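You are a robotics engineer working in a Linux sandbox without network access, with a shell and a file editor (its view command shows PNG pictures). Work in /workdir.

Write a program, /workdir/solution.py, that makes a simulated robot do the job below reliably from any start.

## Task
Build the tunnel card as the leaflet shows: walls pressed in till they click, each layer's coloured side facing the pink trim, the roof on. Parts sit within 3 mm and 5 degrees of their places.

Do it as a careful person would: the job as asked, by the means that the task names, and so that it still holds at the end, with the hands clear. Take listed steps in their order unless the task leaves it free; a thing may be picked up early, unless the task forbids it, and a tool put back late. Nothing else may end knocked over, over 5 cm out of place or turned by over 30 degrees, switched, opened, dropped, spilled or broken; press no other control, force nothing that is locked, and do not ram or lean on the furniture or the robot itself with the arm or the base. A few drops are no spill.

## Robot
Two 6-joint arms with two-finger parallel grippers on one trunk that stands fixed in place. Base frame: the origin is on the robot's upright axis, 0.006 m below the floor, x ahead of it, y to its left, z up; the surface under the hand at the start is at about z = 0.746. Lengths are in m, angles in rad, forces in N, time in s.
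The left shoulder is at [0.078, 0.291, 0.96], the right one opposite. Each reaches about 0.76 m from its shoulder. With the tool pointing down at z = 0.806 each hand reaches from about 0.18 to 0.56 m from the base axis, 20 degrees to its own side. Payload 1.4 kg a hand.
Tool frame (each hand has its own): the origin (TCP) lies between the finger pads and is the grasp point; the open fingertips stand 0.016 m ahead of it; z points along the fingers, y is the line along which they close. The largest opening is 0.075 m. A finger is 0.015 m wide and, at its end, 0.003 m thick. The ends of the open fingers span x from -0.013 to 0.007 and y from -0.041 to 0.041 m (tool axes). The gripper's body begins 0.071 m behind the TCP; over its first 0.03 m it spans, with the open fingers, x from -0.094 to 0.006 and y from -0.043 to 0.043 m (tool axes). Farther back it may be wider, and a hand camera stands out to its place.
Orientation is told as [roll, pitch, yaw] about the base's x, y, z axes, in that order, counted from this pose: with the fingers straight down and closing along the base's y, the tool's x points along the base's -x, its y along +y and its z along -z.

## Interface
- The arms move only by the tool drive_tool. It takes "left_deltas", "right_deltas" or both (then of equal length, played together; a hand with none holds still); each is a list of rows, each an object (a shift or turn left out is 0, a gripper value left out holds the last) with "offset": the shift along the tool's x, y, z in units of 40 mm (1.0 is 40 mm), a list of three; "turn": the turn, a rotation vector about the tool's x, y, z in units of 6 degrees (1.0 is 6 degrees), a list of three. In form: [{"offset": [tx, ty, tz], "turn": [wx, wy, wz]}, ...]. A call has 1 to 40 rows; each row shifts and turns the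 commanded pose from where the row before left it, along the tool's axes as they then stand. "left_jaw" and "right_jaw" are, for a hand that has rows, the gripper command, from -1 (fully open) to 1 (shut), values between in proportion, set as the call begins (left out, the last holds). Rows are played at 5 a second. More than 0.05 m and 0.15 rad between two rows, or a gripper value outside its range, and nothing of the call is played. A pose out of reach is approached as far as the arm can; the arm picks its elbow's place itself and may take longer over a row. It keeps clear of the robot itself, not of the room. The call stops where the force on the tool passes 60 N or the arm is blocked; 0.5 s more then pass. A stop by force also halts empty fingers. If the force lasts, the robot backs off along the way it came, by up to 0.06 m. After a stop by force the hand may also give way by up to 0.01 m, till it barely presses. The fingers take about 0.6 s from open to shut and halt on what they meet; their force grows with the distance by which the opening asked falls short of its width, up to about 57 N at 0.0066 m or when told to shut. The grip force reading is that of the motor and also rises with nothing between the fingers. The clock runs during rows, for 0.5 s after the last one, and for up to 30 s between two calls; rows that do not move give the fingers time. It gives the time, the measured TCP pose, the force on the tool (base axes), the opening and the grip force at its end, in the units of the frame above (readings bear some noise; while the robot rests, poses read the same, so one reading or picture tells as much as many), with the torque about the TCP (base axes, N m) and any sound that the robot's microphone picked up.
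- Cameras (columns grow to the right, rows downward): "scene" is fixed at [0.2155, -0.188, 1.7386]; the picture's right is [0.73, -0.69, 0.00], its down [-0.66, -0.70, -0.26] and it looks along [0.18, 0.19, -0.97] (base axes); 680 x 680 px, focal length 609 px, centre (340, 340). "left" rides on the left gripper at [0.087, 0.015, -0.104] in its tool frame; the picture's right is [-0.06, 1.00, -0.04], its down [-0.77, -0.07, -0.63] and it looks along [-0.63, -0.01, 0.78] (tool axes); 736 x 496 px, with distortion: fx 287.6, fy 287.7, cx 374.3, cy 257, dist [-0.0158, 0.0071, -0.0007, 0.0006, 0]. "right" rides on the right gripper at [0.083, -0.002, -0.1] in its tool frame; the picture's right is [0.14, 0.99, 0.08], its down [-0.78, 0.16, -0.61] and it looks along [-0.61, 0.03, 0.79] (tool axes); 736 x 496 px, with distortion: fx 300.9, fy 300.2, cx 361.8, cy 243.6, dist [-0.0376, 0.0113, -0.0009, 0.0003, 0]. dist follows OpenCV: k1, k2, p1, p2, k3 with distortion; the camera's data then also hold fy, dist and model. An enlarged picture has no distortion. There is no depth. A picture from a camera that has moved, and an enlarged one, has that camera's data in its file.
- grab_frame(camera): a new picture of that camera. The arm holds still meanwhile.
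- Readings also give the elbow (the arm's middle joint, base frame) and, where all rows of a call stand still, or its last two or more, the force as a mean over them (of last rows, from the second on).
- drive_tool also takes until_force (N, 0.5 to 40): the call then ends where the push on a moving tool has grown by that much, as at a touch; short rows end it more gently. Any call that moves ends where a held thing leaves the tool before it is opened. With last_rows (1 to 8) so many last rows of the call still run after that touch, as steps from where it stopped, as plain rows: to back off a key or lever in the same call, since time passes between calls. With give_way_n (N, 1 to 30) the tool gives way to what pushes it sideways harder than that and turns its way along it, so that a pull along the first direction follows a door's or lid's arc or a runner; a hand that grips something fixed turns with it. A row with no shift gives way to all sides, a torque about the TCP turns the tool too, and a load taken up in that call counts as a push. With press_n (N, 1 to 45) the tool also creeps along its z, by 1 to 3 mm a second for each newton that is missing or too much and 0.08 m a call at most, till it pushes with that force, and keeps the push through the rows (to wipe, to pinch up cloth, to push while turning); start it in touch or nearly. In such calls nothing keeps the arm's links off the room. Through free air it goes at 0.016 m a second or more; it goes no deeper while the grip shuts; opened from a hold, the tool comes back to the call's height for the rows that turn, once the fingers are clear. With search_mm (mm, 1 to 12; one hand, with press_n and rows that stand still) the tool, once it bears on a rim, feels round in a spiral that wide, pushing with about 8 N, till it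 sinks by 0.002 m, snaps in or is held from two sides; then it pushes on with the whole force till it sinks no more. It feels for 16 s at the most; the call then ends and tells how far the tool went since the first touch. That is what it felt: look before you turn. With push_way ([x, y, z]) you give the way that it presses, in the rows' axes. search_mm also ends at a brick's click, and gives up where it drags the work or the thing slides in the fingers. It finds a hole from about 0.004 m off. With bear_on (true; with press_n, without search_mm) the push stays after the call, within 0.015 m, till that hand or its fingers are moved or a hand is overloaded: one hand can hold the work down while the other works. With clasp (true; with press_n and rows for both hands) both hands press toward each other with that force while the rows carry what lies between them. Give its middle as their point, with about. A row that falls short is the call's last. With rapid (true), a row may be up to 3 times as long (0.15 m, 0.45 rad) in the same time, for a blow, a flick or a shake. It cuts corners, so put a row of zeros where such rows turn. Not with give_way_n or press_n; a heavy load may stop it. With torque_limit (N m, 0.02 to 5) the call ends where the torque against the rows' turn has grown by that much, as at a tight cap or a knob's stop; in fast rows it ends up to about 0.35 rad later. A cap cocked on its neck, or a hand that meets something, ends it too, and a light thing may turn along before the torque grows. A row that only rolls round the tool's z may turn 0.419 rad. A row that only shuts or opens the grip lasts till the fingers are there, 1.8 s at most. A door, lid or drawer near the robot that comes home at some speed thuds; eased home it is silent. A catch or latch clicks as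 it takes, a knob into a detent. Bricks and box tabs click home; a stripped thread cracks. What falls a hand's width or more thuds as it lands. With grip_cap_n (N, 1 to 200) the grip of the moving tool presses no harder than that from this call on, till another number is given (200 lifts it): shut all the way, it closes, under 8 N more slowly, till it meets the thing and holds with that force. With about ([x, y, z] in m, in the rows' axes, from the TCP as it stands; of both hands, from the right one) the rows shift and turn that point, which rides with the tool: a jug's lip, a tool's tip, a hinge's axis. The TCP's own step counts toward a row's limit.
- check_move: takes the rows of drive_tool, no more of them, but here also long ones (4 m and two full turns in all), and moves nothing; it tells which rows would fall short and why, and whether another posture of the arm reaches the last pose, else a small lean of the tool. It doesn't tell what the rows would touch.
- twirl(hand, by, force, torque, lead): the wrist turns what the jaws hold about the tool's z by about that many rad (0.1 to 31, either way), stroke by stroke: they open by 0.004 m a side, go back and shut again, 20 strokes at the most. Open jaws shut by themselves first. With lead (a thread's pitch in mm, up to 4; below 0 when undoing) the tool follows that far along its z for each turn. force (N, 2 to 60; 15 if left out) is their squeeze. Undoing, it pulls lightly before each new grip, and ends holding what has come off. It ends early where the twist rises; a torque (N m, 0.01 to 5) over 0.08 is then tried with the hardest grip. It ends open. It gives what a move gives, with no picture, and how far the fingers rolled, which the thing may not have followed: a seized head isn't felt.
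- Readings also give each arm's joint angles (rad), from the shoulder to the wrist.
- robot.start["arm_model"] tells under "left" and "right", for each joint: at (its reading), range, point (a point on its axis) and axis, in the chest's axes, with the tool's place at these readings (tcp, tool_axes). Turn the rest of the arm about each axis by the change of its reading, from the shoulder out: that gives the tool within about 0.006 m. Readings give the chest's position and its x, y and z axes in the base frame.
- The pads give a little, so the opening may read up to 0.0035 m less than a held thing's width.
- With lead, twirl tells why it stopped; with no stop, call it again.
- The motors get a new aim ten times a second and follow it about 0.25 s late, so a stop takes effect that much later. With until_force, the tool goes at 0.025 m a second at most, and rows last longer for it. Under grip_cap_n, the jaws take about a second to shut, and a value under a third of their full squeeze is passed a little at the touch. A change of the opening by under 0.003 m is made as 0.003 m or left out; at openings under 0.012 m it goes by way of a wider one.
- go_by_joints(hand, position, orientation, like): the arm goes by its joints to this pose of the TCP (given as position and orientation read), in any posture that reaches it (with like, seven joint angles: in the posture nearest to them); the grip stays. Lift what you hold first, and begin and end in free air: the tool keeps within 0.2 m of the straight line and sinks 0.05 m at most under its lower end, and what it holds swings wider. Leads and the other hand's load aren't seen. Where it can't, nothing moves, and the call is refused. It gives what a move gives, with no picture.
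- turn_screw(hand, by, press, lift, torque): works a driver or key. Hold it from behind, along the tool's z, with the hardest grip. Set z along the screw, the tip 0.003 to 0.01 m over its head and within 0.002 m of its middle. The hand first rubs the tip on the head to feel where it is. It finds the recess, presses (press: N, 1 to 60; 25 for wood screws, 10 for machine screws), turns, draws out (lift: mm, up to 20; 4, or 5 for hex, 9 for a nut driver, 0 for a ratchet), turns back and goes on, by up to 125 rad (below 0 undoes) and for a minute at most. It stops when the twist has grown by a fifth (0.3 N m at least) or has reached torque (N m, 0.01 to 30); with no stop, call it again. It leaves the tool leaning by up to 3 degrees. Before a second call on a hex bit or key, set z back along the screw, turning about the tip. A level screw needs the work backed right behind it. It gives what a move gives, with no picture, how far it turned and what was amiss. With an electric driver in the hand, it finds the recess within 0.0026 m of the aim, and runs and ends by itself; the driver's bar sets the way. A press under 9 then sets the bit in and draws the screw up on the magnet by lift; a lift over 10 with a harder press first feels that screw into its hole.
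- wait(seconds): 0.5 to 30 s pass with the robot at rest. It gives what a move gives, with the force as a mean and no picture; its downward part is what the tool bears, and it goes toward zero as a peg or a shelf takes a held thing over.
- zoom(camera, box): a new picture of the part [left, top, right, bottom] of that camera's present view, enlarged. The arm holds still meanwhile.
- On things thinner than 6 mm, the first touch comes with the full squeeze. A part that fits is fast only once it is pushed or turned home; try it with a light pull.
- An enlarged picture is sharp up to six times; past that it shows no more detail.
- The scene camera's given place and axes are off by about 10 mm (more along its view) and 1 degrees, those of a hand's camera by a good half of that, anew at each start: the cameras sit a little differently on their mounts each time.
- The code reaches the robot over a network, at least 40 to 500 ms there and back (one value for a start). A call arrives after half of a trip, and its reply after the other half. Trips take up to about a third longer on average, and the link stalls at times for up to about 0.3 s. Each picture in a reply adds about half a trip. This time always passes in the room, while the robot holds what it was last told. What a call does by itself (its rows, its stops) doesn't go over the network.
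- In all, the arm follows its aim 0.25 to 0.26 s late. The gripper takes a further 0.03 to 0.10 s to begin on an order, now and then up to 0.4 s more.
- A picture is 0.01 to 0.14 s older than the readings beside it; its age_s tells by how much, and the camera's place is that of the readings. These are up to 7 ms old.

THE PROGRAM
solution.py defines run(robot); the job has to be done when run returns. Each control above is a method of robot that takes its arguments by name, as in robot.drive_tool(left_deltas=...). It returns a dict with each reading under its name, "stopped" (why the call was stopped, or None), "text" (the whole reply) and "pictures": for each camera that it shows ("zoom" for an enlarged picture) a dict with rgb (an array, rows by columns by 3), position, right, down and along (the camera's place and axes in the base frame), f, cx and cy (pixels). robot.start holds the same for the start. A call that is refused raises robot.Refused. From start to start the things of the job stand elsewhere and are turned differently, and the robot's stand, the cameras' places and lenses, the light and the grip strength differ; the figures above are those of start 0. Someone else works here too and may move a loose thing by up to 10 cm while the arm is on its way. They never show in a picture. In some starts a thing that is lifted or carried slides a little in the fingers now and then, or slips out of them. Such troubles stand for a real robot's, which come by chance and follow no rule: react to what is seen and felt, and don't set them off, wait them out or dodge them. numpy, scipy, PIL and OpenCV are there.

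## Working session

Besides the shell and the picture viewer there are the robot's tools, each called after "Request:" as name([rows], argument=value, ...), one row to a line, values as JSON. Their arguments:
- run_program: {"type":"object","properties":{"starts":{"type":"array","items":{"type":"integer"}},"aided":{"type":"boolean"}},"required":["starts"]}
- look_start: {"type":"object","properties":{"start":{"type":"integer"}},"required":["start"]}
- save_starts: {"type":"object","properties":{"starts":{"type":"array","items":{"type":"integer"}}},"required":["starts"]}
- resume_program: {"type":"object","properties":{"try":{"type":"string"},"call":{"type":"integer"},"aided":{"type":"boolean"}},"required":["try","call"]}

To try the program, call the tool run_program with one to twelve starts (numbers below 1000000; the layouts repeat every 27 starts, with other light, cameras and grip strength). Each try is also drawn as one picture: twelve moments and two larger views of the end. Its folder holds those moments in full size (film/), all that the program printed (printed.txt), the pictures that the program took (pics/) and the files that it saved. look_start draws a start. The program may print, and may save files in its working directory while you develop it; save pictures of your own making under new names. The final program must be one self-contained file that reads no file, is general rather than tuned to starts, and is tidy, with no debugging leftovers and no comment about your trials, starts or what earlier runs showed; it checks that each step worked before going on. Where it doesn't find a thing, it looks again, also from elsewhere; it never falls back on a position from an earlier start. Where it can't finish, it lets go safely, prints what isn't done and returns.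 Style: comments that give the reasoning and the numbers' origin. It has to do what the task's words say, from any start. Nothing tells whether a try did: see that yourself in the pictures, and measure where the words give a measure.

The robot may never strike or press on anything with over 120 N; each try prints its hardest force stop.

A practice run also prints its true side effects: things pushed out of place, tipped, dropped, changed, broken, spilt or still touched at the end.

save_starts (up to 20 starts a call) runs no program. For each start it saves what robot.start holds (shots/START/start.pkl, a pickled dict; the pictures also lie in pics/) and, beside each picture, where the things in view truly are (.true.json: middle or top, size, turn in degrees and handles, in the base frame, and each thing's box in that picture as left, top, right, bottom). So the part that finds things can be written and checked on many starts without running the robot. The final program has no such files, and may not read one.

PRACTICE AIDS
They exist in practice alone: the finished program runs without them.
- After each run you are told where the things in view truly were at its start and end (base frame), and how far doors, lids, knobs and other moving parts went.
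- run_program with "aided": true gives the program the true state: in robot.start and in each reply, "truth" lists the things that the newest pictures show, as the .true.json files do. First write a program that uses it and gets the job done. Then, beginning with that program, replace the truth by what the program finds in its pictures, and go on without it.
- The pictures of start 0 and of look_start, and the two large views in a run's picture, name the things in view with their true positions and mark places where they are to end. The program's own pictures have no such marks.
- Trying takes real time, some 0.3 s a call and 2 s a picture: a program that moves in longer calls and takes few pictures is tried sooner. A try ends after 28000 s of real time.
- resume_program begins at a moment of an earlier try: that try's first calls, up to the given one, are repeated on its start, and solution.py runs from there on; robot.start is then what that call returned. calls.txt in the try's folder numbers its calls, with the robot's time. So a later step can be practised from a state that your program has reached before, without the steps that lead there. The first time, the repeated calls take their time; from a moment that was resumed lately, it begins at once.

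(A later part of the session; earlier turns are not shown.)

View /workdir/m.png

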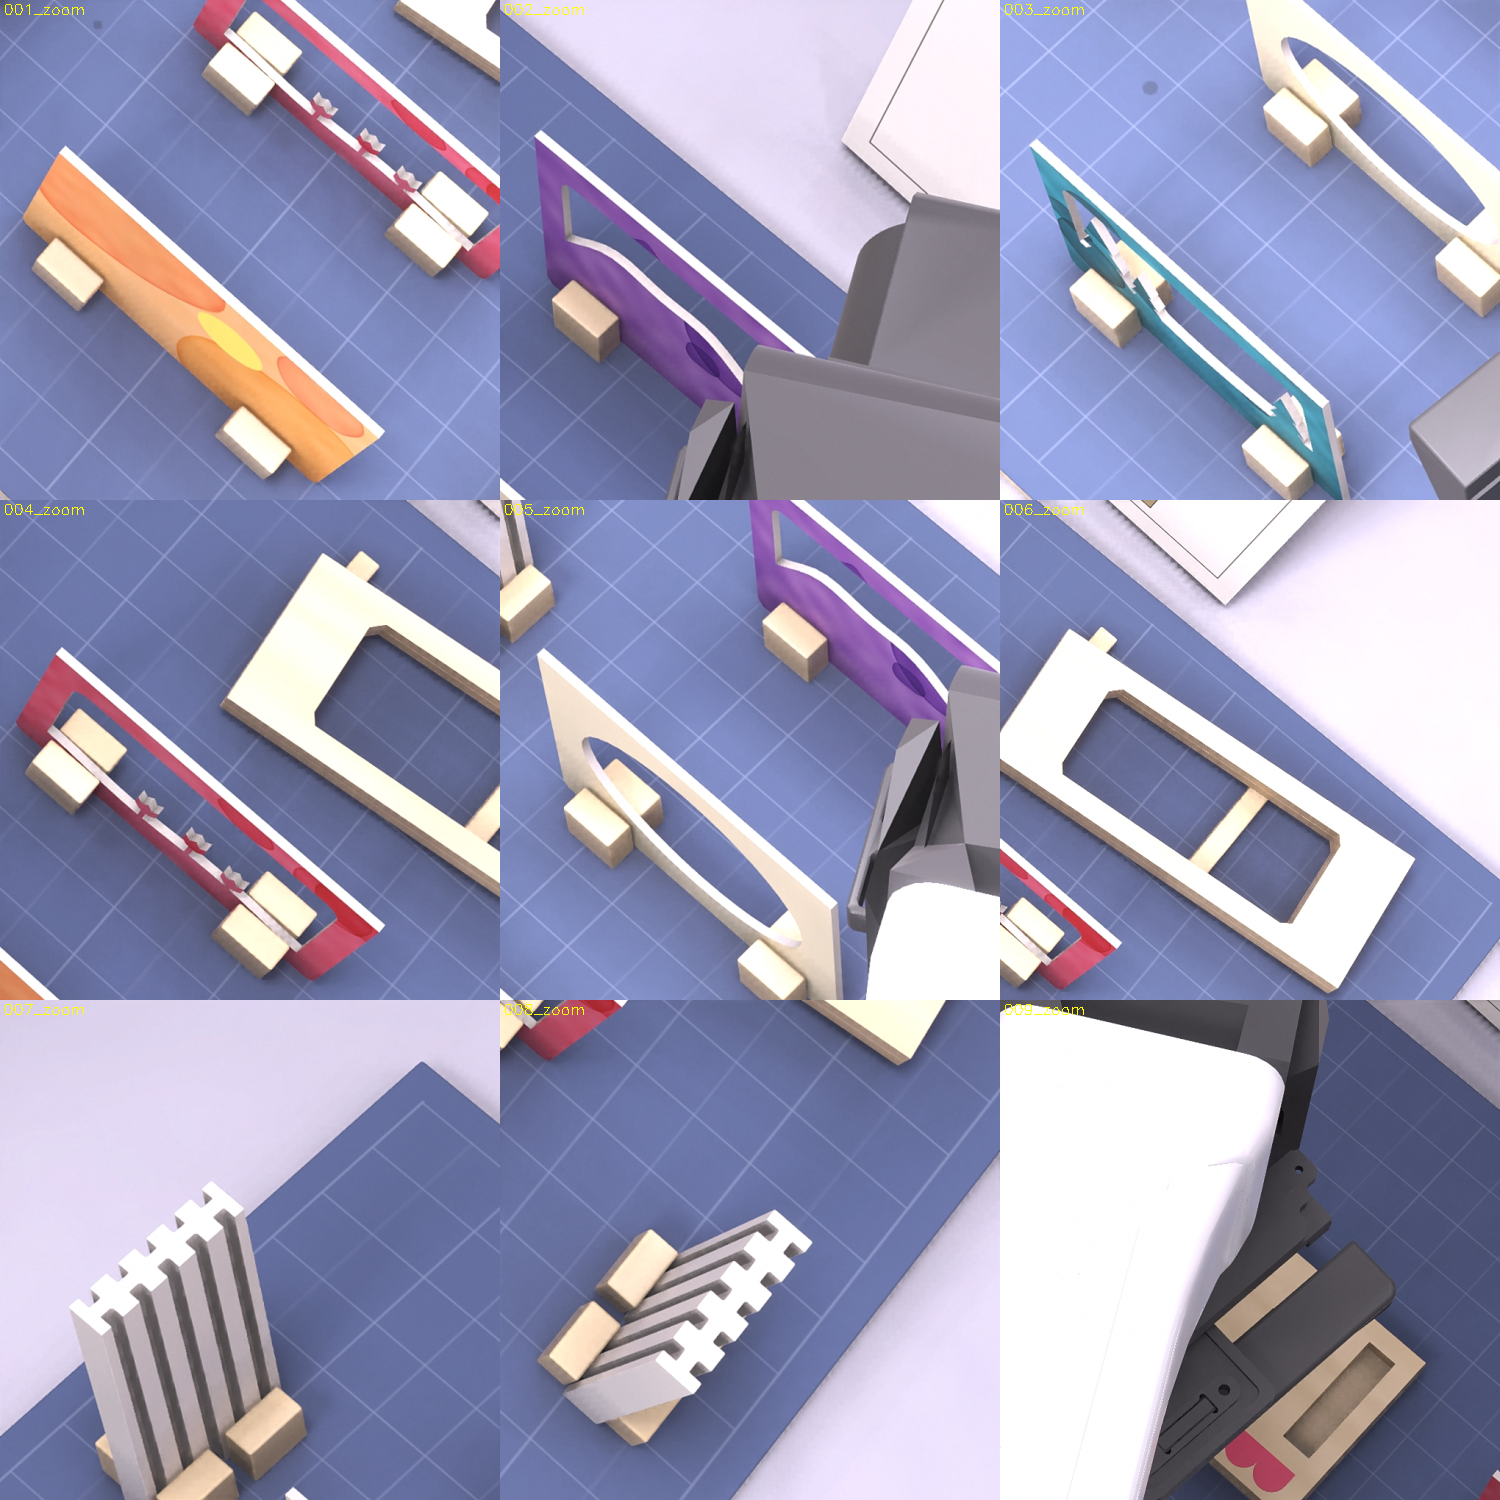

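View /workdir/m2.png

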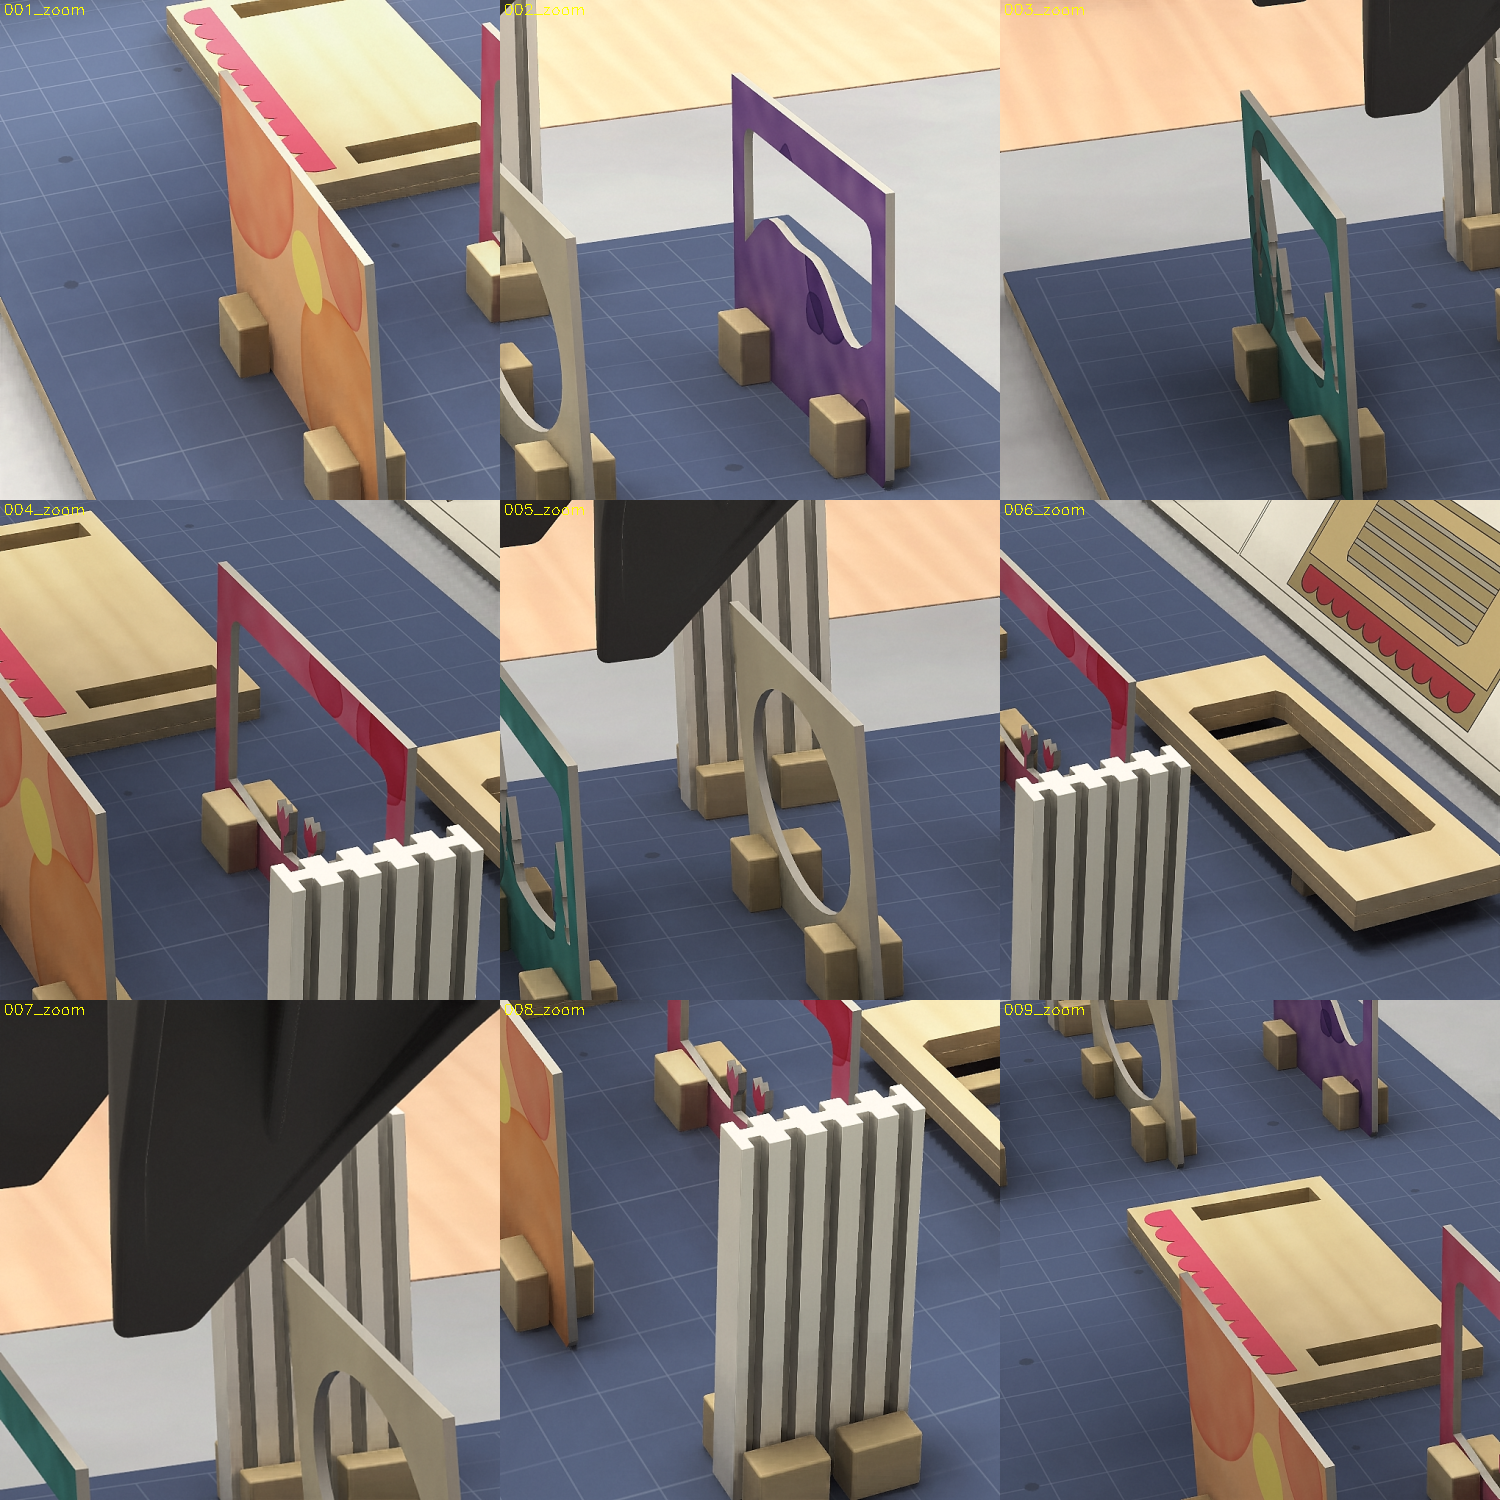

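View /workdir/runs/005_start5/pics/010_zoom.png

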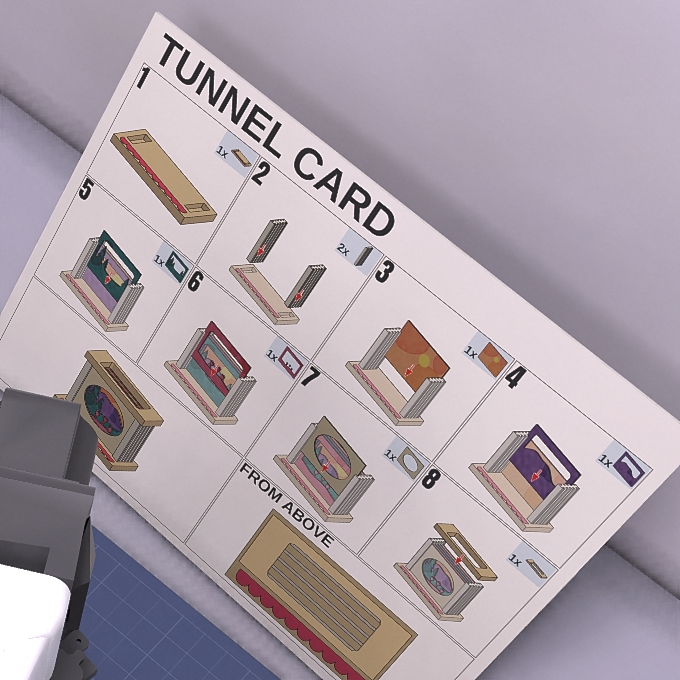

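View /workdir/runs/005_start5/film.png

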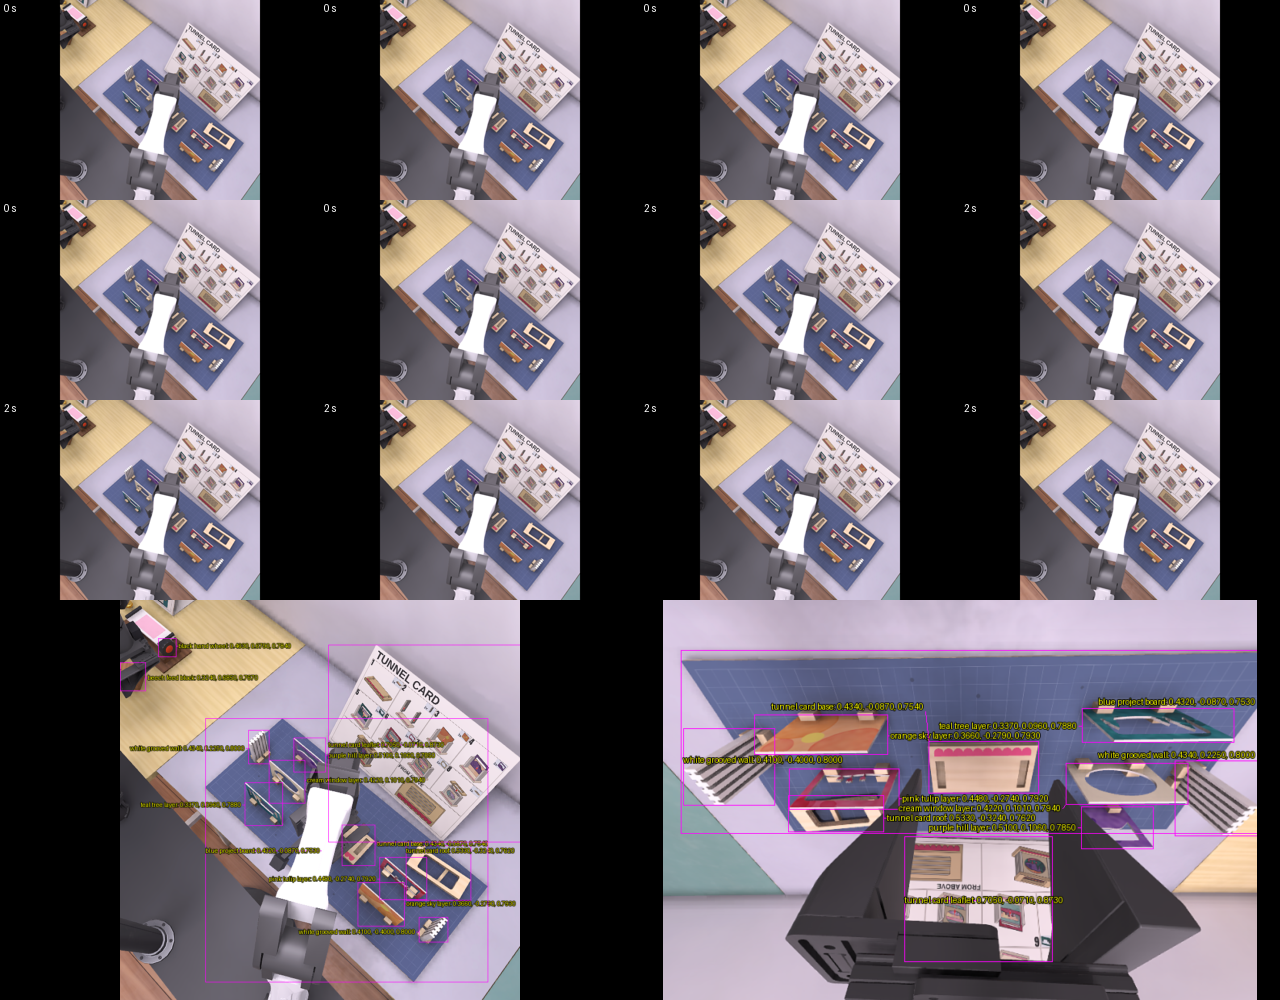

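```bash
cd /workdir && cat > solution.py <<'E'
import numpy as np, pickle, time
from scipy.spatial.transform import Rotation as Ro
R0=np.diag([-1.,1,-1])
def run(robot):
    s=robot.start; log=[]
    h='right'
    P=np.array(s[h+'_position']); R=Ro.from_euler('xyz',s[h+'_orientation']).as_matrix()@R0
    def mv(d,w=(0,0,0),n=1,hold=0,**k):
        nonlocal P,R
        rows=[]
        for i in range(n):
            dd=np.array(d)/n; ww=np.array(w)/n
            rows.append({'offset':list(R.T@dd/0.04),'turn':list(R.T@ww/np.radians(6))})
            P=P+dd; R=Ro.from_rotvec(ww).as_matrix()@R
        rows+=[{}]*hold
        t=time.time()
        o=robot.drive_tool(**{h+'_deltas':rows},**k)
        log.append(dict(P=P.copy(),R=R.copy(),rt=time.time()-t,pics=list(o.get('pictures',{})),o={a:b for a,b in o.items() if a not in('pictures','truth')}))
        return o
    o=mv((0,0,0)); print(o['text'],o.keys(),o['pictures'].keys())
    mv((0,0,0))
    mv(np.array([0.45,-0.08,0.93])-P,n=12)
    mv((0,0,0));mv((0,0,0),hold=5)
    if log[0]['pics']: N=3
    else: N=12
    for ax in range(3):
        e=np.eye(3)[ax]*0.001
        for sg,m in ((1,N),(-1,2*N),(1,N)):
            for i in range(m): mv(sg*e)
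    for ax in range(3):
        e=np.eye(3)[ax]*0.005
        for sg,m in ((1,N),(-1,2*N),(1,N)):
            for i in range(m): mv((0,0,0),sg*e)
    pickle.dump((dict((a,b) for a,b in s.items() if a!='pictures'),log),open('log.pkl','wb'))
E
```

```text
(no output)
```

Request:
run_program(starts=[0])

```text
start 0: the program ran to its end; ended at 271 s after 293 calls; force stops 0; side effects: none; picture: runs/006_start0/film.png
truly, at the start (base frame, m): orange sky layer middle [0.38, -0.215, 0.797], turned -94.0 degrees; purple hill layer middle [0.57, 0.143, 0.79], turned -94.0 degrees; teal tree layer middle [0.4, 0.155, 0.793], turned -94.0 degrees; pink tulip layer middle [0.461, -0.22, 0.796], turned -94.0 degrees; cream window layer middle [0.483, 0.149, 0.798], turned -94.0 degrees; tunnel card roof middle [0.549, -0.272, 0.767], turned 83.0 degrees; white grooved wall middle [0.511, 0.269, 0.805], turned 86.0 degrees; white grooved wall middle [0.409, -0.339, 0.805], turned 86.0 degrees; tunnel card base middle [0.472, -0.036, 0.76], turned -94.0 degrees; blue project board middle [0.47, -0.036, 0.759], turned -94.0 degrees
truly, at the end (base frame, m): orange sky layer middle [0.38, -0.215, 0.797], turned -94.0 degrees; purple hill layer middle [0.57, 0.143, 0.79], turned -94.0 degrees; teal tree layer middle [0.4, 0.155, 0.793], turned -94.0 degrees; pink tulip layer middle [0.461, -0.22, 0.796], turned -94.0 degrees; cream window layer middle [0.483, 0.149, 0.798], turned -94.0 degrees; tunnel card roof middle [0.549, -0.272, 0.767], turned 83.0 degrees; white grooved wall middle [0.511, 0.269, 0.805], turned 86.0 degrees; white grooved wall middle [0.409, -0.339, 0.805], turned 86.0 degrees; tunnel card base middle [0.472,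 -0.036, 0.76], turned -94.0 degrees; blue project board middle [0.47, -0.036, 0.759], turned -94.0 degrees; tunnel card leaflet middle [0.754, -0.031, 0.879], turned -92.0 degrees
time: 0.8
left_position: [0.2977, 0.1508, 0.9705]
left_orientation: [-0.009, -0.002, -0.005]
left_force: [-0.3, 0.6, 1.4]
left_mean force: [-0.13, -0.13, 0.4]
left_wrist_torque: [0.02, 0.02, 0.0]
left_opening: 0.0749
left_grasp_force: 0.0
left_joint angles: [0.485, 0.173, 0.0, 1.674, 1.288, 1.566, 0.48]
left_elbow: [0.1179, 0.2701, 1.22]
right_position: [0.28, -0.4304, 0.97]
right_orientation: [-0.007, 0.005, -0.003]
right_force: [-0.6, 0.1, 0.2]
right_mean force: [0.0, -0.17, 0.02]
right_wrist_torque: [-0.01, 0.03, -0.02]
right_opening: 0.0749
right_grasp_force: 0.1
right_joint angles: [-0.454, 0.087, 0.0, 1.775, 1.281, 1.58, -0.452]
right_elbow: [0.0991, -0.3189, 1.223]
right joints allow a turn about the tool's z of: [2.618, -1.571]
chest position: [0.0001, -0.0002, 0.96]
chest axes: [[1.0, 0.0, 0.0], [0.0, 1.0, 0.0], [0.0, 0.0, 1.0]] dict_keys(['stopped', 'text', 'time', 'left_position', 'left_orientation', 'left_force', 'left_mean force', 'left_wrist_torque', 'left_opening', 'left_grasp_force', 'left_joint angles', 'left_elbow', 'right_position', 'right_orientation', 'right_force', 'right_mean force', 'right_wrist_torque', 'right_opening', 'right_grasp_force', 'right_joint angles', 'right_elbow', "right joints allow a turn about the tool's z of", 'chest position', 'chest axes', 'pictures']) dict_keys([])
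```

```bash
cd /workdir; python3 -c "import matplotlib; print(matplotlib.__version__)"; cat > a1.py <<'E'
import pickle,numpy as np,sys
from scipy.spatial.transform import Rotation as Ro
np.set_printoptions(precision=1,suppress=True,linewidth=200)
s,log=pickle.load(open(sys.argv[1],'rb'))
R0=np.diag([-1.,1,-1])
for i,l in enumerate(log):
    o=l['o']
    if i<5 or (i<53 and i%2==0) or (i%4==0 and i<150) or i%8==0:
      print(i,l['P']*1000,(np.array(o['right_position'])-l['P'])*1000,Ro.from_matrix(l['R']@R0).as_euler('xyz')*1000,(np.array(o['right_orientation'])*1000).astype(int),np.array(o['right_force']))
E
python3 a1.py runs/006_start0/log.pkl
```

```text
0 [ 280.  -430.3  970. ] [ 0.  -0.1  0. ] [-7.  5. -3.] [-7  5 -3] [-0.6  0.1  0.2]
1 [ 280.  -430.3  970. ] [ 0.  -0.1  0. ] [-7.  5. -3.] [-7  5 -3] [-0.4 -0.6 -0.2]
2 [450. -80. 930.] [ 8.4 -2.9 -2.7] [-7.  5. -3.] [ 28 -56   2] [-10.7  -5.4  -5.5]
3 [450. -80. 930.] [ 9.3 -2.5 -1.4] [-7.  5. -3.] [ 31 -61   2] [-11.5  -5.1  -5.3]
4 [450. -80. 930.] [ 9.3 -2.5 -1.4] [-7.  5. -3.] [ 31 -61   2] [-10.5  -5.6  -5.3]
6 [452. -80. 930.] [10.7 -1.3 -2.3] [-7.  5. -3.] [ 35 -68   0] [-11.4  -5.1  -5. ]
8 [454. -80. 930.] [ 5.  -4.3 -4.1] [-7.  5. -3.] [ 28 -52  -3] [-3.3 -2.  -3.6]
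10 [456. -80. 930.] [ 3.4 -4.8 -4.1] [-7.  5. -3.] [ 28 -52  -5] [-7.6 -2.8 -4.6]
12 [458. -80. 930.] [ 4.6 -3.3 -3.6] [-7.  5. -3.] [ 31 -64  -3] [-8.7 -5.  -3.8]
14 [460. -80. 930.] [ 5.8 -3.1 -3.8] [-7.  5. -3.] [ 35 -72  -6] [-10.7  -4.8  -5.2]
16 [462. -80. 930.] [ 6.8 -3.6 -4.3] [-7.  5. -3.] [ 38 -75  -9] [-3.9 -2.  -1.3]
18 [460. -80. 930.] [ 7.3 -3.6 -5.6] [-7.  5. -3.] [ 35 -70  -7] [ 2.   2.3 -1. ]
20 [458. -80. 930.] [ 7.4 -4.3 -6.2] [-7.  5. -3.] [ 33 -65  -7] [ 6.3  2.9 -0.7]
22 [456. -80. 930.] [ 0.5 -7.2 -5.8] [-7.  5. -3.] [ 21 -40  -5] [8.5 3.6 0.1]
24 [454. -80. 930.] [-2.  -8.3 -5.1] [-7.  5. -3.] [ 16 -30  -2] [7.6 3.2 1. ]
26 [452. -80. 930.] [-2.8 -9.3 -4.6] [-7.  5. -3.] [ 12 -23  -2] [8.  4.1 0.9]
28 [450. -80. 930.] [-5.7 -9.4 -4.7] [-7.  5. -3.] [  7 -12   2] [8.9 3.8 1.6]
30 [448. -80. 930.] [ -8.8 -10.9  -3.1] [-7.  5. -3.] [ 1 -4  2] [8.2 3.7 2. ]
32 [446. -80. 930.] [ -9.4 -11.   -2.7] [-7.  5. -3.] [0 0 2] [8.  4.6 1.9]
34 [444. -80. 930.] [ -9.  -11.2  -3.3] [-7.  5. -3.] [0 2 2] [10.7  4.9  2.1]
36 [442. -80. 930.] [ -8.4 -10.8  -3.3] [-7.  5. -3.] [0 0 2] [9.7 4.7 2. ]
38 [440. -80. 930.] [ -8.7 -11.9  -3.1] [-7.  5. -3.] [0 0 3] [11.4  4.8  0.9]
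40 [438. -80. 930.] [ -9.2 -12.2  -2.8] [-7.  5. -3.] [0 2 2] [6.9 2.8 0.7]
42 [440. -80. 930.] [ -8.3 -10.4  -0.6] [-7.  5. -3.] [ 3 -7  2] [-7.7 -5.1 -2.9]
44 [442. -80. 930.] [-8.8 -9.9 -1.3] [-7.  5. -3.] [ 5 -7  0] [-10.   -5.5  -3.5]
46 [444. -80. 930.] [-8.7 -9.8 -0.6] [-7.  5. -3.] [ 5 -9 -2] [-8.3 -3.3 -1.6]
48 [446. -80. 930.] [-8.6 -9.8 -1. ] [-7.  5. -3.] [ 5 -9 -2] [-8.8 -3.4 -2.4]
50 [448. -80. 930.] [ -8.  -10.2  -1.9] [-7.  5. -3.] [ 5 -9 -5] [-10.5  -4.4  -2.2]
52 [450. -80. 930.] [-6.  -9.4 -1.9] [-7.  5. -3.] [  8 -16  -7] [-8.4 -3.2 -2.7]
56 [450. -76. 930.] [-1.5 -7.6 -1.7] [-7.  5. -3.] [ 18 -33   0] [-8.9 -4.5 -3.5]
60 [450. -72. 930.] [ 0.6 -6.2 -2.5] [-7.  5. -3.] [ 23 -44   0] [-11.4  -7.4  -4.3]
64 [450. -68. 930.] [ 3.7 -4.7 -3.6] [-7.  5. -3.] [ 30 -54   0] [ 4.   1.2 -1.1]
68 [450. -72. 930.] [ 2.4 -4.2 -4.9] [-7.  5. -3.] [ 24 -45  -3] [-0.7  0.7 -4. ]
72 [450. -76. 930.] [-2.  -7.5 -4.2] [-7.  5. -3.] [ 14 -26  -9] [7.6 3.7 1.1]
76 [450. -80. 930.] [-5.2 -8.4 -4.1] [-7.  5. -3.] [  9 -16  -7] [-2.9 -1.5 -2.5]
80 [450. -84. 930.] [-8.  -9.7 -2.7] [-7.  5. -3.] [ 4 -5 -7] [11.5  5.5  2.9]
84 [450. -88. 930.] [ -9.6 -10.1  -3.7] [-7.  5. -3.] [ 0  1 -7] [8.1 4.5 1.9]
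88 [450. -92. 930.] [-9.1 -9.8 -3.6] [-7.  5. -3.] [ 0  1 -7] [8.8 4.7 1.6]
92 [450. -88. 930.] [ -7.6 -10.4  -0.5] [-7.  5. -3.] [ 5 -9 -3] [-1.5 -0.8  0.2]
96 [450. -84. 930.] [ -6.7 -10.2  -0.9] [-7.  5. -3.] [  7 -12   1] [-8.7 -5.7 -3.1]
100 [450. -80. 930.] [-6.4 -9.5 -1.3] [-7.  5. -3.] [  9 -18   2] [ 1.4  0.8 -0.1]
104 [450. -80. 934.] [-4.  -8.3 -2.4] [-7.  5. -3.] [ 14 -28   2] [-7.  -3.4 -3.8]
108 [450. -80. 938.] [ 0.6 -6.1 -3.2] [-7.  5. -3.] [ 24 -47   0] [6.  2.4 0.9]
112 [450. -80. 942.] [ 6.6 -3.3 -4.2] [-7.  5. -3.] [ 35 -71   0] [-9.9 -5.3 -5.2]
116 [450. -80. 938.] [ 3.5 -4.6 -4.1] [-7.  5. -3.] [ 28 -54   0] [6.1 2.4 0.6]
120 [450. -80. 934.] [-0.5 -7.1 -4.7] [-7.  5. -3.] [ 18 -33  -2] [8.3 3.2 0.3]
124 [450. -80. 930.] [-4.9 -9.  -4.2] [-7.  5. -3.] [  7 -14   0] [9.9 5.3 1.9]
128 [450. -80. 926.] [ -8.8 -11.5  -2.8] [-7.  5. -3.] [ 2  0 -2] [6.  2.7 1.3]
132 [450. -80. 922.] [ -9.4 -11.4  -2.7] [-7.  5. -3.] [0 2 0] [7.9 3.7 1.7]
136 [450. -80. 918.] [ -8.9 -11.   -2.4] [-7.  5. -3.] [ 0  0 -2] [-6.  -4.4 -1.6]
140 [450. -80. 922.] [ -8.1 -10.   -3.4] [-7.  5. -3.] [ 4 -5  0] [ 3.5  1.  -0.3]
144 [450. -80. 926.] [ -8.7 -10.5  -2.2] [-7.  5. -3.] [ 4 -7  0] [-3.9 -2.4 -2. ]
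148 [450. -80. 930.] [-6.  -9.1 -1.7] [-7.  5. -3.] [  9 -18   0] [3.5 1.3 1.1]
152 [450. -80. 930.] [ -6.8 -11.4  -3.6] [13.   5.1 -2.9] [10 -7 -3] [8.1 3.4 1.5]
160 [450. -80. 930.] [ -9.2 -12.   -4. ] [53.   5.2 -2.7] [47 -2 -5] [-2.1 -0.9 -1.4]
168 [450. -80. 930.] [-7.3 -9.4 -1. ] [13.   5.1 -2.9] [23 -7  0] [-9.9 -5.3 -3. ]
176 [450. -80. 930.] [-0.4 -6.8 -2.1] [-27.    4.9  -3.1] [  2 -38  -2] [-2.4 -1.2 -0.6]
184 [450. -80. 930.] [ 4.5 -3.6 -4.2] [-67.    4.8  -3.3] [-25 -68   0] [-8.6 -5.4 -4.3]
192 [450. -80. 930.] [ 2.4 -5.7 -5.2] [-27.    4.9  -3.1] [-10 -49  -9] [7.4 4.2 0.8]
200 [450. -80. 930.] [ 4.1 -4.8 -2.9] [-7.1 25.  -3. ] [ 19 -43  -5] [-10.4  -3.3  -4.2]
208 [450. -80. 930.] [ 3.9 -6.4 -7.3] [-7.2 65.  -3. ] [ 30 -26  -5] [-10.7  -5.1  -4.5]
216 [450. -80. 930.] [ -9.6 -11.3  -5. ] [-7.1 25.  -3. ] [ 9  2 -2] [10.6  4.3  2. ]
224 [450. -80. 930.] [-11.  -13.1  -4.4] [ -6.9 -15.   -3. ] [  4 -31   0] [4.2 2.  1. ]
232 [450. -80. 930.] [ -9.9 -11.8  -4.6] [ -6.8 -55.   -3. ] [  4 -72   0] [-3.1 -2.  -2.3]
240 [450. -80. 930.] [ -8.6 -11.9  -3.6] [ -6.9 -15.   -3. ] [ -3 -44  -2] [-5.8 -3.4 -1.2]
248 [450. -80. 930.] [-10.9 -12.9  -4.1] [-7.  5. 17.] [ -3 -17   9] [-5.1 -2.4 -2.7]
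256 [450. -80. 930.] [ -9.5 -12.4  -3.6] [-7.  5. 57.] [  2 -17  51] [-7.2 -3.7 -2.1]
264 [450. -80. 930.] [-11.1 -12.6  -5.1] [-7.  5. 17.] [  0 -14  21] [-6.2 -2.8 -2.5]
272 [450. -80. 930.] [-10.3 -11.9  -3.8] [ -7.   5. -23.] [  2 -16 -18] [-3.4 -1.9 -1.2]
280 [450. -80. 930.] [-10.8 -12.5  -4.5] [ -7.   5. -63.] [  0 -12 -57] [-6.2 -3.6 -2.1]
288 [450. -80. 930.] [ -9.9 -12.   -3.1] [ -7.   5. -23.] [  4 -17 -30] [-5.1 -2.3 -1.2]Traceback (most recent call last):
  File "<string>", line 1, in <module>
    import matplotlib; print(matplotlib.__version__)
    ^^^^^^^^^^^^^^^^^
ModuleNotFoundError: No module named 'matplotlib'
```

```bash
mkdir -p /workdir/dev && cd /workdir && cat > dev/plot.py <<'E'
import cv2,numpy as np
COL=[(200,0,0),(0,0,220),(0,150,0),(0,160,200),(180,0,180),(100,100,100),(200,160,0)]
def plot(panels,out='/workdir/m.png',W=1300,H=150,x=None):
    ims=[]
    for title,series in panels:
        im=np.full((H,W,3),255,np.uint8)
        al=np.concatenate([np.asarray(s,float).ravel() for s in series]); lo,hi=np.nanmin(al),np.nanmax(al)
        if hi-lo<1e-9: hi=lo+1
        Y=lambda v:int(H-8-(v-lo)/(hi-lo)*(H-16))
        step=10**np.floor(np.log10((hi-lo)/2)); 
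        if (hi-lo)/step>10: step*=5
        elif (hi-lo)/step>6: step*=2
        for v in np.arange(np.ceil(lo/step)*step,hi,step):
            cv2.line(im,(50,Y(v)),(W,Y(v)),(225,225,225),1); cv2.putText(im,'%g'%round(v,6),(2,Y(v)+4),0,0.38,(0,0,0),1)
        for k,s in enumerate(series):
            xs=np.arange(len(s)) if x is None else np.asarray(x)
            X=50+(xs-xs[0])/(xs[-1]-xs[0])*(W-55)
            pts=[(int(a),Y(b)) for a,b in zip(X,s) if np.isfinite(b)]
            cv2.polylines(im,[np.array(pts)],False,COL[k%7],1,cv2.LINE_AA)
            for p in pts: cv2.circle(im,p,1,COL[k%7],-1)
        cv2.putText(im,title,(55,14),0,0.5,(0,0,0),1); im[-1]=0; ims.append(im)
    cv2.imwrite(out,np.vstack(ims))
E
cat > dev/kin.py <<'E'
import numpy as np
from scipy.spatial.transform import Rotation as Ro
R0=np.diag([-1.,1,-1])
class Kin:
    def __init__(s,start,h):
        m=start['arm_model'][h]; idx=[0,1,3,4,5,6]; s.idx=idx
        C=np.array(start['chest axes']).T; c=np.array(start['chest position'])
        s.at=np.array(m['at'])[idx]; s.pt=np.array(m['point'])[idx]@C.T+c; s.ax=np.array(m['axis'])[idx]@C.T
        s.ax/=np.linalg.norm(s.ax,axis=1)[:,None]
        s.tcp=C@m['tcp']+c; s.R=Ro.from_matrix(C@np.array(m['tool_axes']).T).as_matrix(); s.rng=np.array(m['range'])[idx]
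    def fk(s,q,jac=False):
        R=np.eye(3); t=np.zeros(3); A=[];Q=[]
        for i in range(6):
            A.append(R@s.ax[i]); Q.append(R@s.pt[i]+t)
            r=Ro.from_rotvec(s.ax[i]*(q[i]-s.at[i])).as_matrix()
            t=t+R@(s.pt[i]-r@s.pt[i]); R=R@r
        P=R@s.tcp+t; R=R@s.R
        if jac: return P,R,np.array([np.r_[np.cross(a,P-p),a] for a,p in zip(A,Q)]).T
        return P,R
    def ik(s,P,R,q):
        q=np.array(q,float)
        for i in range(30):
            p,r,J=s.fk(q,True); e=np.r_[P-p,Ro.from_matrix(R@r.T).as_rotvec()]
            d=np.linalg.solve(J.T@J+1e-8*np.eye(6),J.T@e); q+=d*min(1,0.4/max(abs(d).max(),1e-9))
            if abs(e).max()<1e-7: break
        return q
def pose(o,h): return np.array(o[h+'_position']),Ro.from_euler('xyz',o[h+'_orientation']).as_matrix()@R0
E
cat > a1.py <<'E'
import pickle,numpy as np,sys
sys.path.insert(0,'dev')
from kin import *; from plot import plot
s,log=pickle.load(open(sys.argv[1],'rb'))
h='right';K=Kin(s,h)
log=log[2:]
qm=np.array([l['o'][h+'_joint angles'] for l in log])[:,K.idx]
qc=np.array([K.ik(l['P'],l['R'],q) for l,q in zip(log,qm)])
qp=np.array([K.ik(*pose(l['o'],h),q) for l,q in zip(log,qm)])
print(np.round((qp-qm).mean(0)*1e3,2),np.round((qp-qm).std(0)*1e3,2), np.mean([l['rt'] for l in log]))
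plot([(f'j{j}',[(qc[:,j]-qc[0,j])*1e3,(qm[:,j]-qc[0,j])*1e3]) for j in range(6)])
E
python3 a1.py runs/006_start0/log.pkl
```

```text
[ 0.31 -0.56  1.27 -0.77 -0.43  0.21] [0.62 1.47 2.73 1.8  0.88 0.78] 0.5144365169747999
```

View /workdir/m.png

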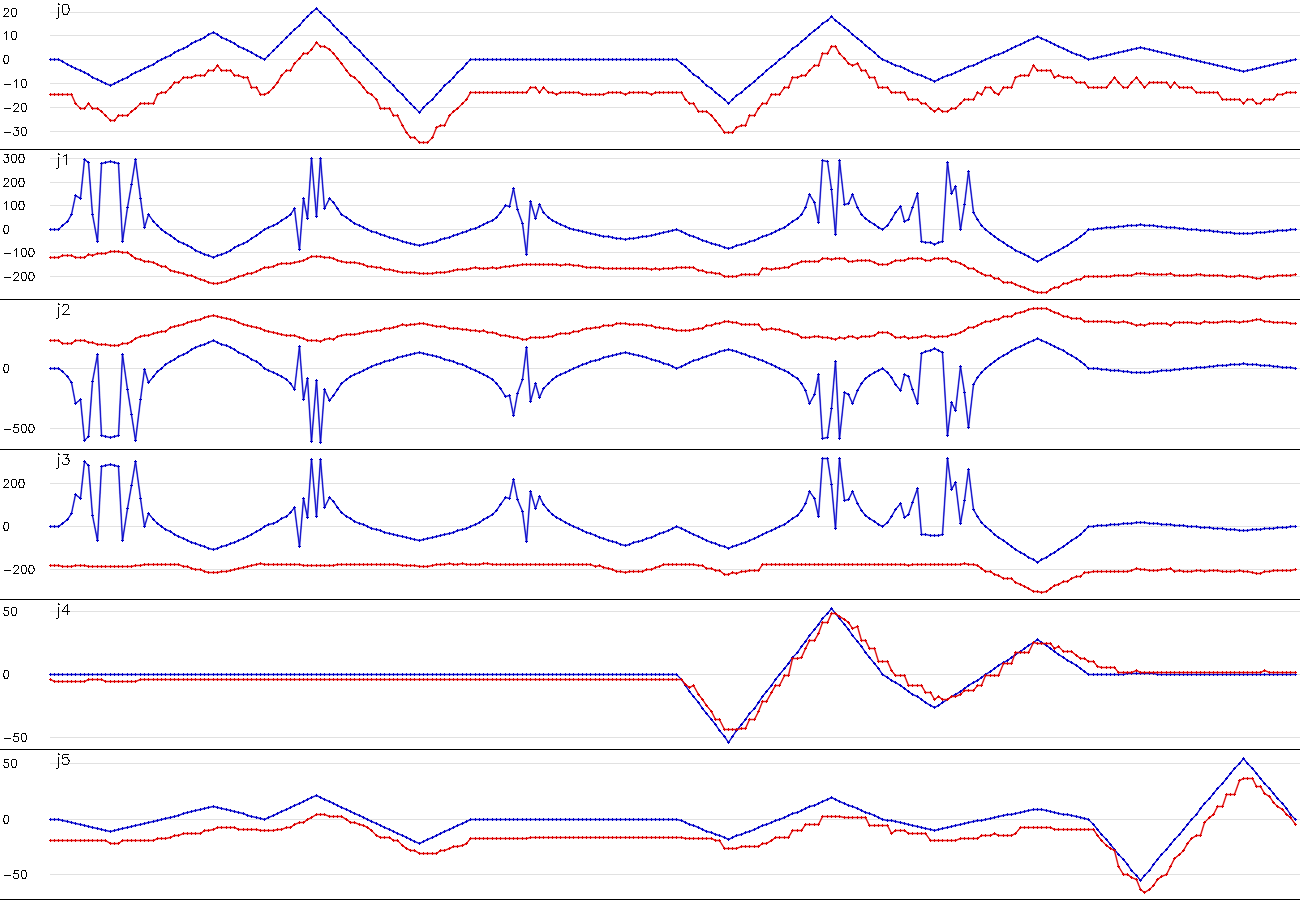

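```bash
cd /workdir && cat > dev/truth.py <<'E'
import json,numpy as np,pickle
def things(s):
    T={}
    for c in ['scene','left','right']:
        for t in json.load(open(f'/workdir/shots/{s}/pics/000_{c}.true.json'))['things']:
            T[(t['name'],tuple(t['centre']))]=t
    return list(T.values())
def board(T):
    L={t['name'][:3]:t for t in T if 'layer' in t['name']}
    bd=[t for t in T if 'project board' in t['name']]
    if bd: bd=bd[0]; sc=bd['size'][0]/0.72; c=np.array(bd['centre']); yaw=bd['yaw']
    else:
        yaw=L['pin']['yaw']; sc=np.linalg.norm(np.array(L['pin']['centre'])-L['cre']['centre'])/.38; c=(np.array(L['pin']['centre'])+L['cre']['centre'])/2-[.002,0,0.038]
    return c-[0,0,0.005*sc],np.radians(yaw+90),sc
def start(s): return pickle.load(open(f'/workdir/shots/{s}/start.pkl','rb'))
E
cat > a2.py <<'E'
import sys; sys.path.insert(0,'dev')
from kin import *; from truth import *
np.set_printoptions(precision=4,suppress=True,linewidth=200)
for s in (0,5,9,16):
  st=start(s)
  for h in('left','right'):
    K=Kin(st,h)
    # home pose geometry
    q=np.array([0,0,np.pi/2,np.pi/2,np.pi/2,0.])
    R=np.eye(3); t=np.zeros(3); A=[];Q=[]
    for i in range(6):
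        A.append(R@K.ax[i]); Q.append(R@K.pt[i]+t)
        r=Ro.from_rotvec(K.ax[i]*(q[i]-K.at[i])).as_matrix(); t=t+R@(K.pt[i]-r@K.pt[i]); R=R@r
    if s==0: print(np.c_[Q,A])
    print(K.fk(q)[0],K.fk(q)[1].ravel())
st=start(0); K={h:Kin(st,h) for h in('left','right')}
def Rz(a): return Ro.from_euler('z',a).as_matrix()
def margin(h,P,R):
    k=K[h]; a=np.arctan2(P[1]-k.pt[0][1],P[0]-k.pt[0][0])*k.ax[0][2]
    q=k.ik(P,R,[a,0.8,1.2,0.8,1.57,0]); p,r=k.fk(q)
    if np.linalg.norm(p-P)>1e-4: return -99
    if ((q<k.rng[:,0]+0.05)|(q>k.rng[:,1]-0.05)).any(): return -98
    e=q[2]-0.24
    return int(1000*(0.516-np.sqrt(.264**2+.252**2+2*.264*.252*np.cos(e))))
for s in (0,7,8,9,13,14,16,18,21,26):
    c,yaw,sc=board(things(s)); B=Rz(yaw)
    for h,sg in(('left',1),('right',-1)):
        out=''
        for nm,z in(('hi',0.185),('lo',0.11)):
          m=[]
          for th in (0,15,30,45,60,75):
            t=np.radians(th); zt=np.array([0,-sg*np.sin(t),-np.cos(t)]); xt=np.array([0,sg*np.cos(t),-np.sin(t)])
            R=B@np.c_[xt,np.cross(zt,xt),zt]
            m.append(margin(h,c+B@[0.025,sg*0.035,z],R))
          out+=f' layer {nm}'+str(m)
        m=[]
        for th in (0,15,30,45,60):
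            t=np.radians(th); zt=np.array([np.sin(t),0,-np.cos(t)]); xt=np.array([-np.cos(t),0,-np.sin(t)])
            R=B@np.c_[xt,np.cross(zt,xt),zt]
            m.append(margin(h,c+B@[0.01,sg*0.062,0.11],R))
        print(s,np.round(c[:2],2),h[0],out,'wall',m)
E
python3 a2.py
```

```text
[[ 0.0601  0.2998  0.9191  0.      0.     -1.    ]
 [ 0.0801  0.2998  0.96    0.0001  1.      0.    ]
 [ 0.0801  0.2997  1.224   0.0001  1.      0.    ]
 [ 0.3251  0.2998  1.284   0.0001  1.     -0.    ]
 [ 0.3646  0.2998  1.21    1.     -0.0001  0.0001]
 [ 0.3251  0.2997  1.1747 -0.0001  0.      1.    ]]
[0.2812 0.2997 1.0437] [-1.      0.0001  0.      0.0001  1.     -0.     -0.     -0.     -1.    ]
[[ 0.0601 -0.3002  0.9191  0.      0.      1.    ]
 [ 0.0801 -0.3002  0.96   -0.      1.      0.    ]
 [ 0.0801 -0.3002  1.224  -0.      1.      0.    ]
 [ 0.3251 -0.3002  1.284  -0.      1.      0.    ]
 [ 0.3646 -0.3002  1.21   -1.     -0.     -0.0001]
 [ 0.3251 -0.3002  1.1747  0.0001 -0.0001 -1.    ]]
[ 0.2811 -0.3002  1.0437] [-1.      0.      0.      0.      1.     -0.0001 -0.     -0.0001 -1.    ]
[0.281  0.3    1.0437] [-1.     -0.0001 -0.     -0.0001  1.      0.      0.      0.     -1.    ]
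[ 0.281  -0.3     1.0436] [-1.      0.     -0.0001  0.      1.     -0.      0.0001 -0.     -1.    ]
[0.2811 0.2999 1.0437] [-1.      0.0002  0.0001  0.0002  1.      0.     -0.0001  0.     -1.    ]
[ 0.2809 -0.3     1.0437] [-1.      0.0003 -0.      0.0003  1.      0.      0.      0.     -1.    ]
[0.2811 0.3    1.0439] [-1.      0.0001  0.      0.0001  1.     -0.     -0.     -0.     -1.    ]
[ 0.2811 -0.2999  1.0437] [-1.      0.0002 -0.      0.0002  1.     -0.      0.     -0.     -1.    ]
0 [ 0.47 -0.04] l  layer hi[-99, -99, -99, 27, 59, 97] layer lo[-99, -99, 23, 52, 80, 111] wall [-99, 25, 80, 135, 185]
0 [ 0.47 -0.04] r  layer hi[-99, -98, 36, 67, 99, 138] layer lo[-98, 34, 65, 95, 123, 154] wall [14, 66, 120, 174, 225]
7 [ 0.46 -0.15] l  layer hi[-99, -99, -99, -99, 40, 82] layer lo[-99, -99, -99, 18, 57, 92] wall [-99, -99, 14, 61, 104]
7 [ 0.46 -0.15] r  layer hi[37, 53, 69, 82, 91, 91] layer lo[65, 84, 99, 110, 115, 108] wall [60, 117, 178, 239, 295]
8 [ 0.49 -0.12] l  layer hi[-99, -99, -99, -99, 21, 63] layer lo[-99, -99, -99, 3, 39, 74] wall [-99, -99, 8, 58, 104]
8 [ 0.49 -0.12] r  layer hi[-99, 12, 29, 45, 58, 66] layer lo[20, 40, 58, 71, 81, 83] wall [17, 74, 134, 195, 250]
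9 [0.5  0.02] l  layer hi[-99, -99, 6, 39, 74, 114] layer lo[-99, 0, 33, 65, 95, 128] wall [-99, 32, 86, 139, 189]
9 [0.5  0.02] r  layer hi[-99, -99, -99, 1, 28, 60] layer lo[-99, -99, 2, 26, 48, 74] wall [-99, 9, 67, 124, 176]
13 [ 0.4  -0.13] l  layer hi[-99, -99, 1, 45, 89, 134] layer lo[-99, -99, 28, 70, 111, 147] wall [-99, 14, 60, 105, 149]
13 [ 0.4  -0.13] r  layer hi[73, 94, 114, 133, 150, 159] layer lo[105, 129, 150, 167, 179, 182] wall [107, 161, 218, 277, 334]
14 [ 0.52 -0.08] l  layer hi[-99, -99, -99, -99, 20, 60] layer lo[-99, -99, -99, 4, 37, 70] wall [-99, -99, 18, 69, 116]
14 [ 0.52 -0.08] r  layer hi[-99, -99, -99, 16, 33, 50] layer lo[-99, 3, 23, 39, 53, 64] wall [-99, 37, 97, 157, 210]
16 [ 0.53 -0.12] l  layer hi[-99, -99, -99, -99, -99, 19] layer lo[-99, -99, -99, -99, -99, 31] wall [-99, -99, -99, 37, 86]
16 [ 0.53 -0.12] r  layer hi[-99, -99, -98, 22, 39, 57] layer lo[-99, 11, 30, 48, 62, 74] wall [-99, 44, 104, 164, 218]
18 [0.52 0.07] l  layer hi[-99, -99, 4, 29, 55, 87] layer lo[-99, 5, 31, 55, 77, 103] wall [-99, 38, 96, 153, 205]
18 [0.52 0.07] r  layer hi[-99, -99, -99, -99, 1, 39] layer lo[-99, -99, -99, -99, 20, 51] wall [-99, -99, 21, 76, 126]
21 [ 0.47 -0.14] l  layer hi[-99, -99, -99, 3, 48, 90] layer lo[-99, -99, -99, 25, 65, 99] wall [-99, -99, 15, 60, 102]
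21 [ 0.47 -0.14] r  layer hi[20, 35, 48, 58, 65, 59] layer lo[47, 63, 76, 84, 86, 74] wall [39, 97, 159, 220, 276]
26 [0.5  0.08] l  layer hi[-99, -99, 24, 51, 78, 110] layer lo[-99, 26, 53, 78, 101, 127] wall [4, 59, 115, 172, 224]
26 [0.5  0.08] r  layer hi[-99, -99, -99, -99, 13, 51] layer lo[-99, -99, -99, 3, 32, 64] wall [-99, -99, 31, 85, 135]
```

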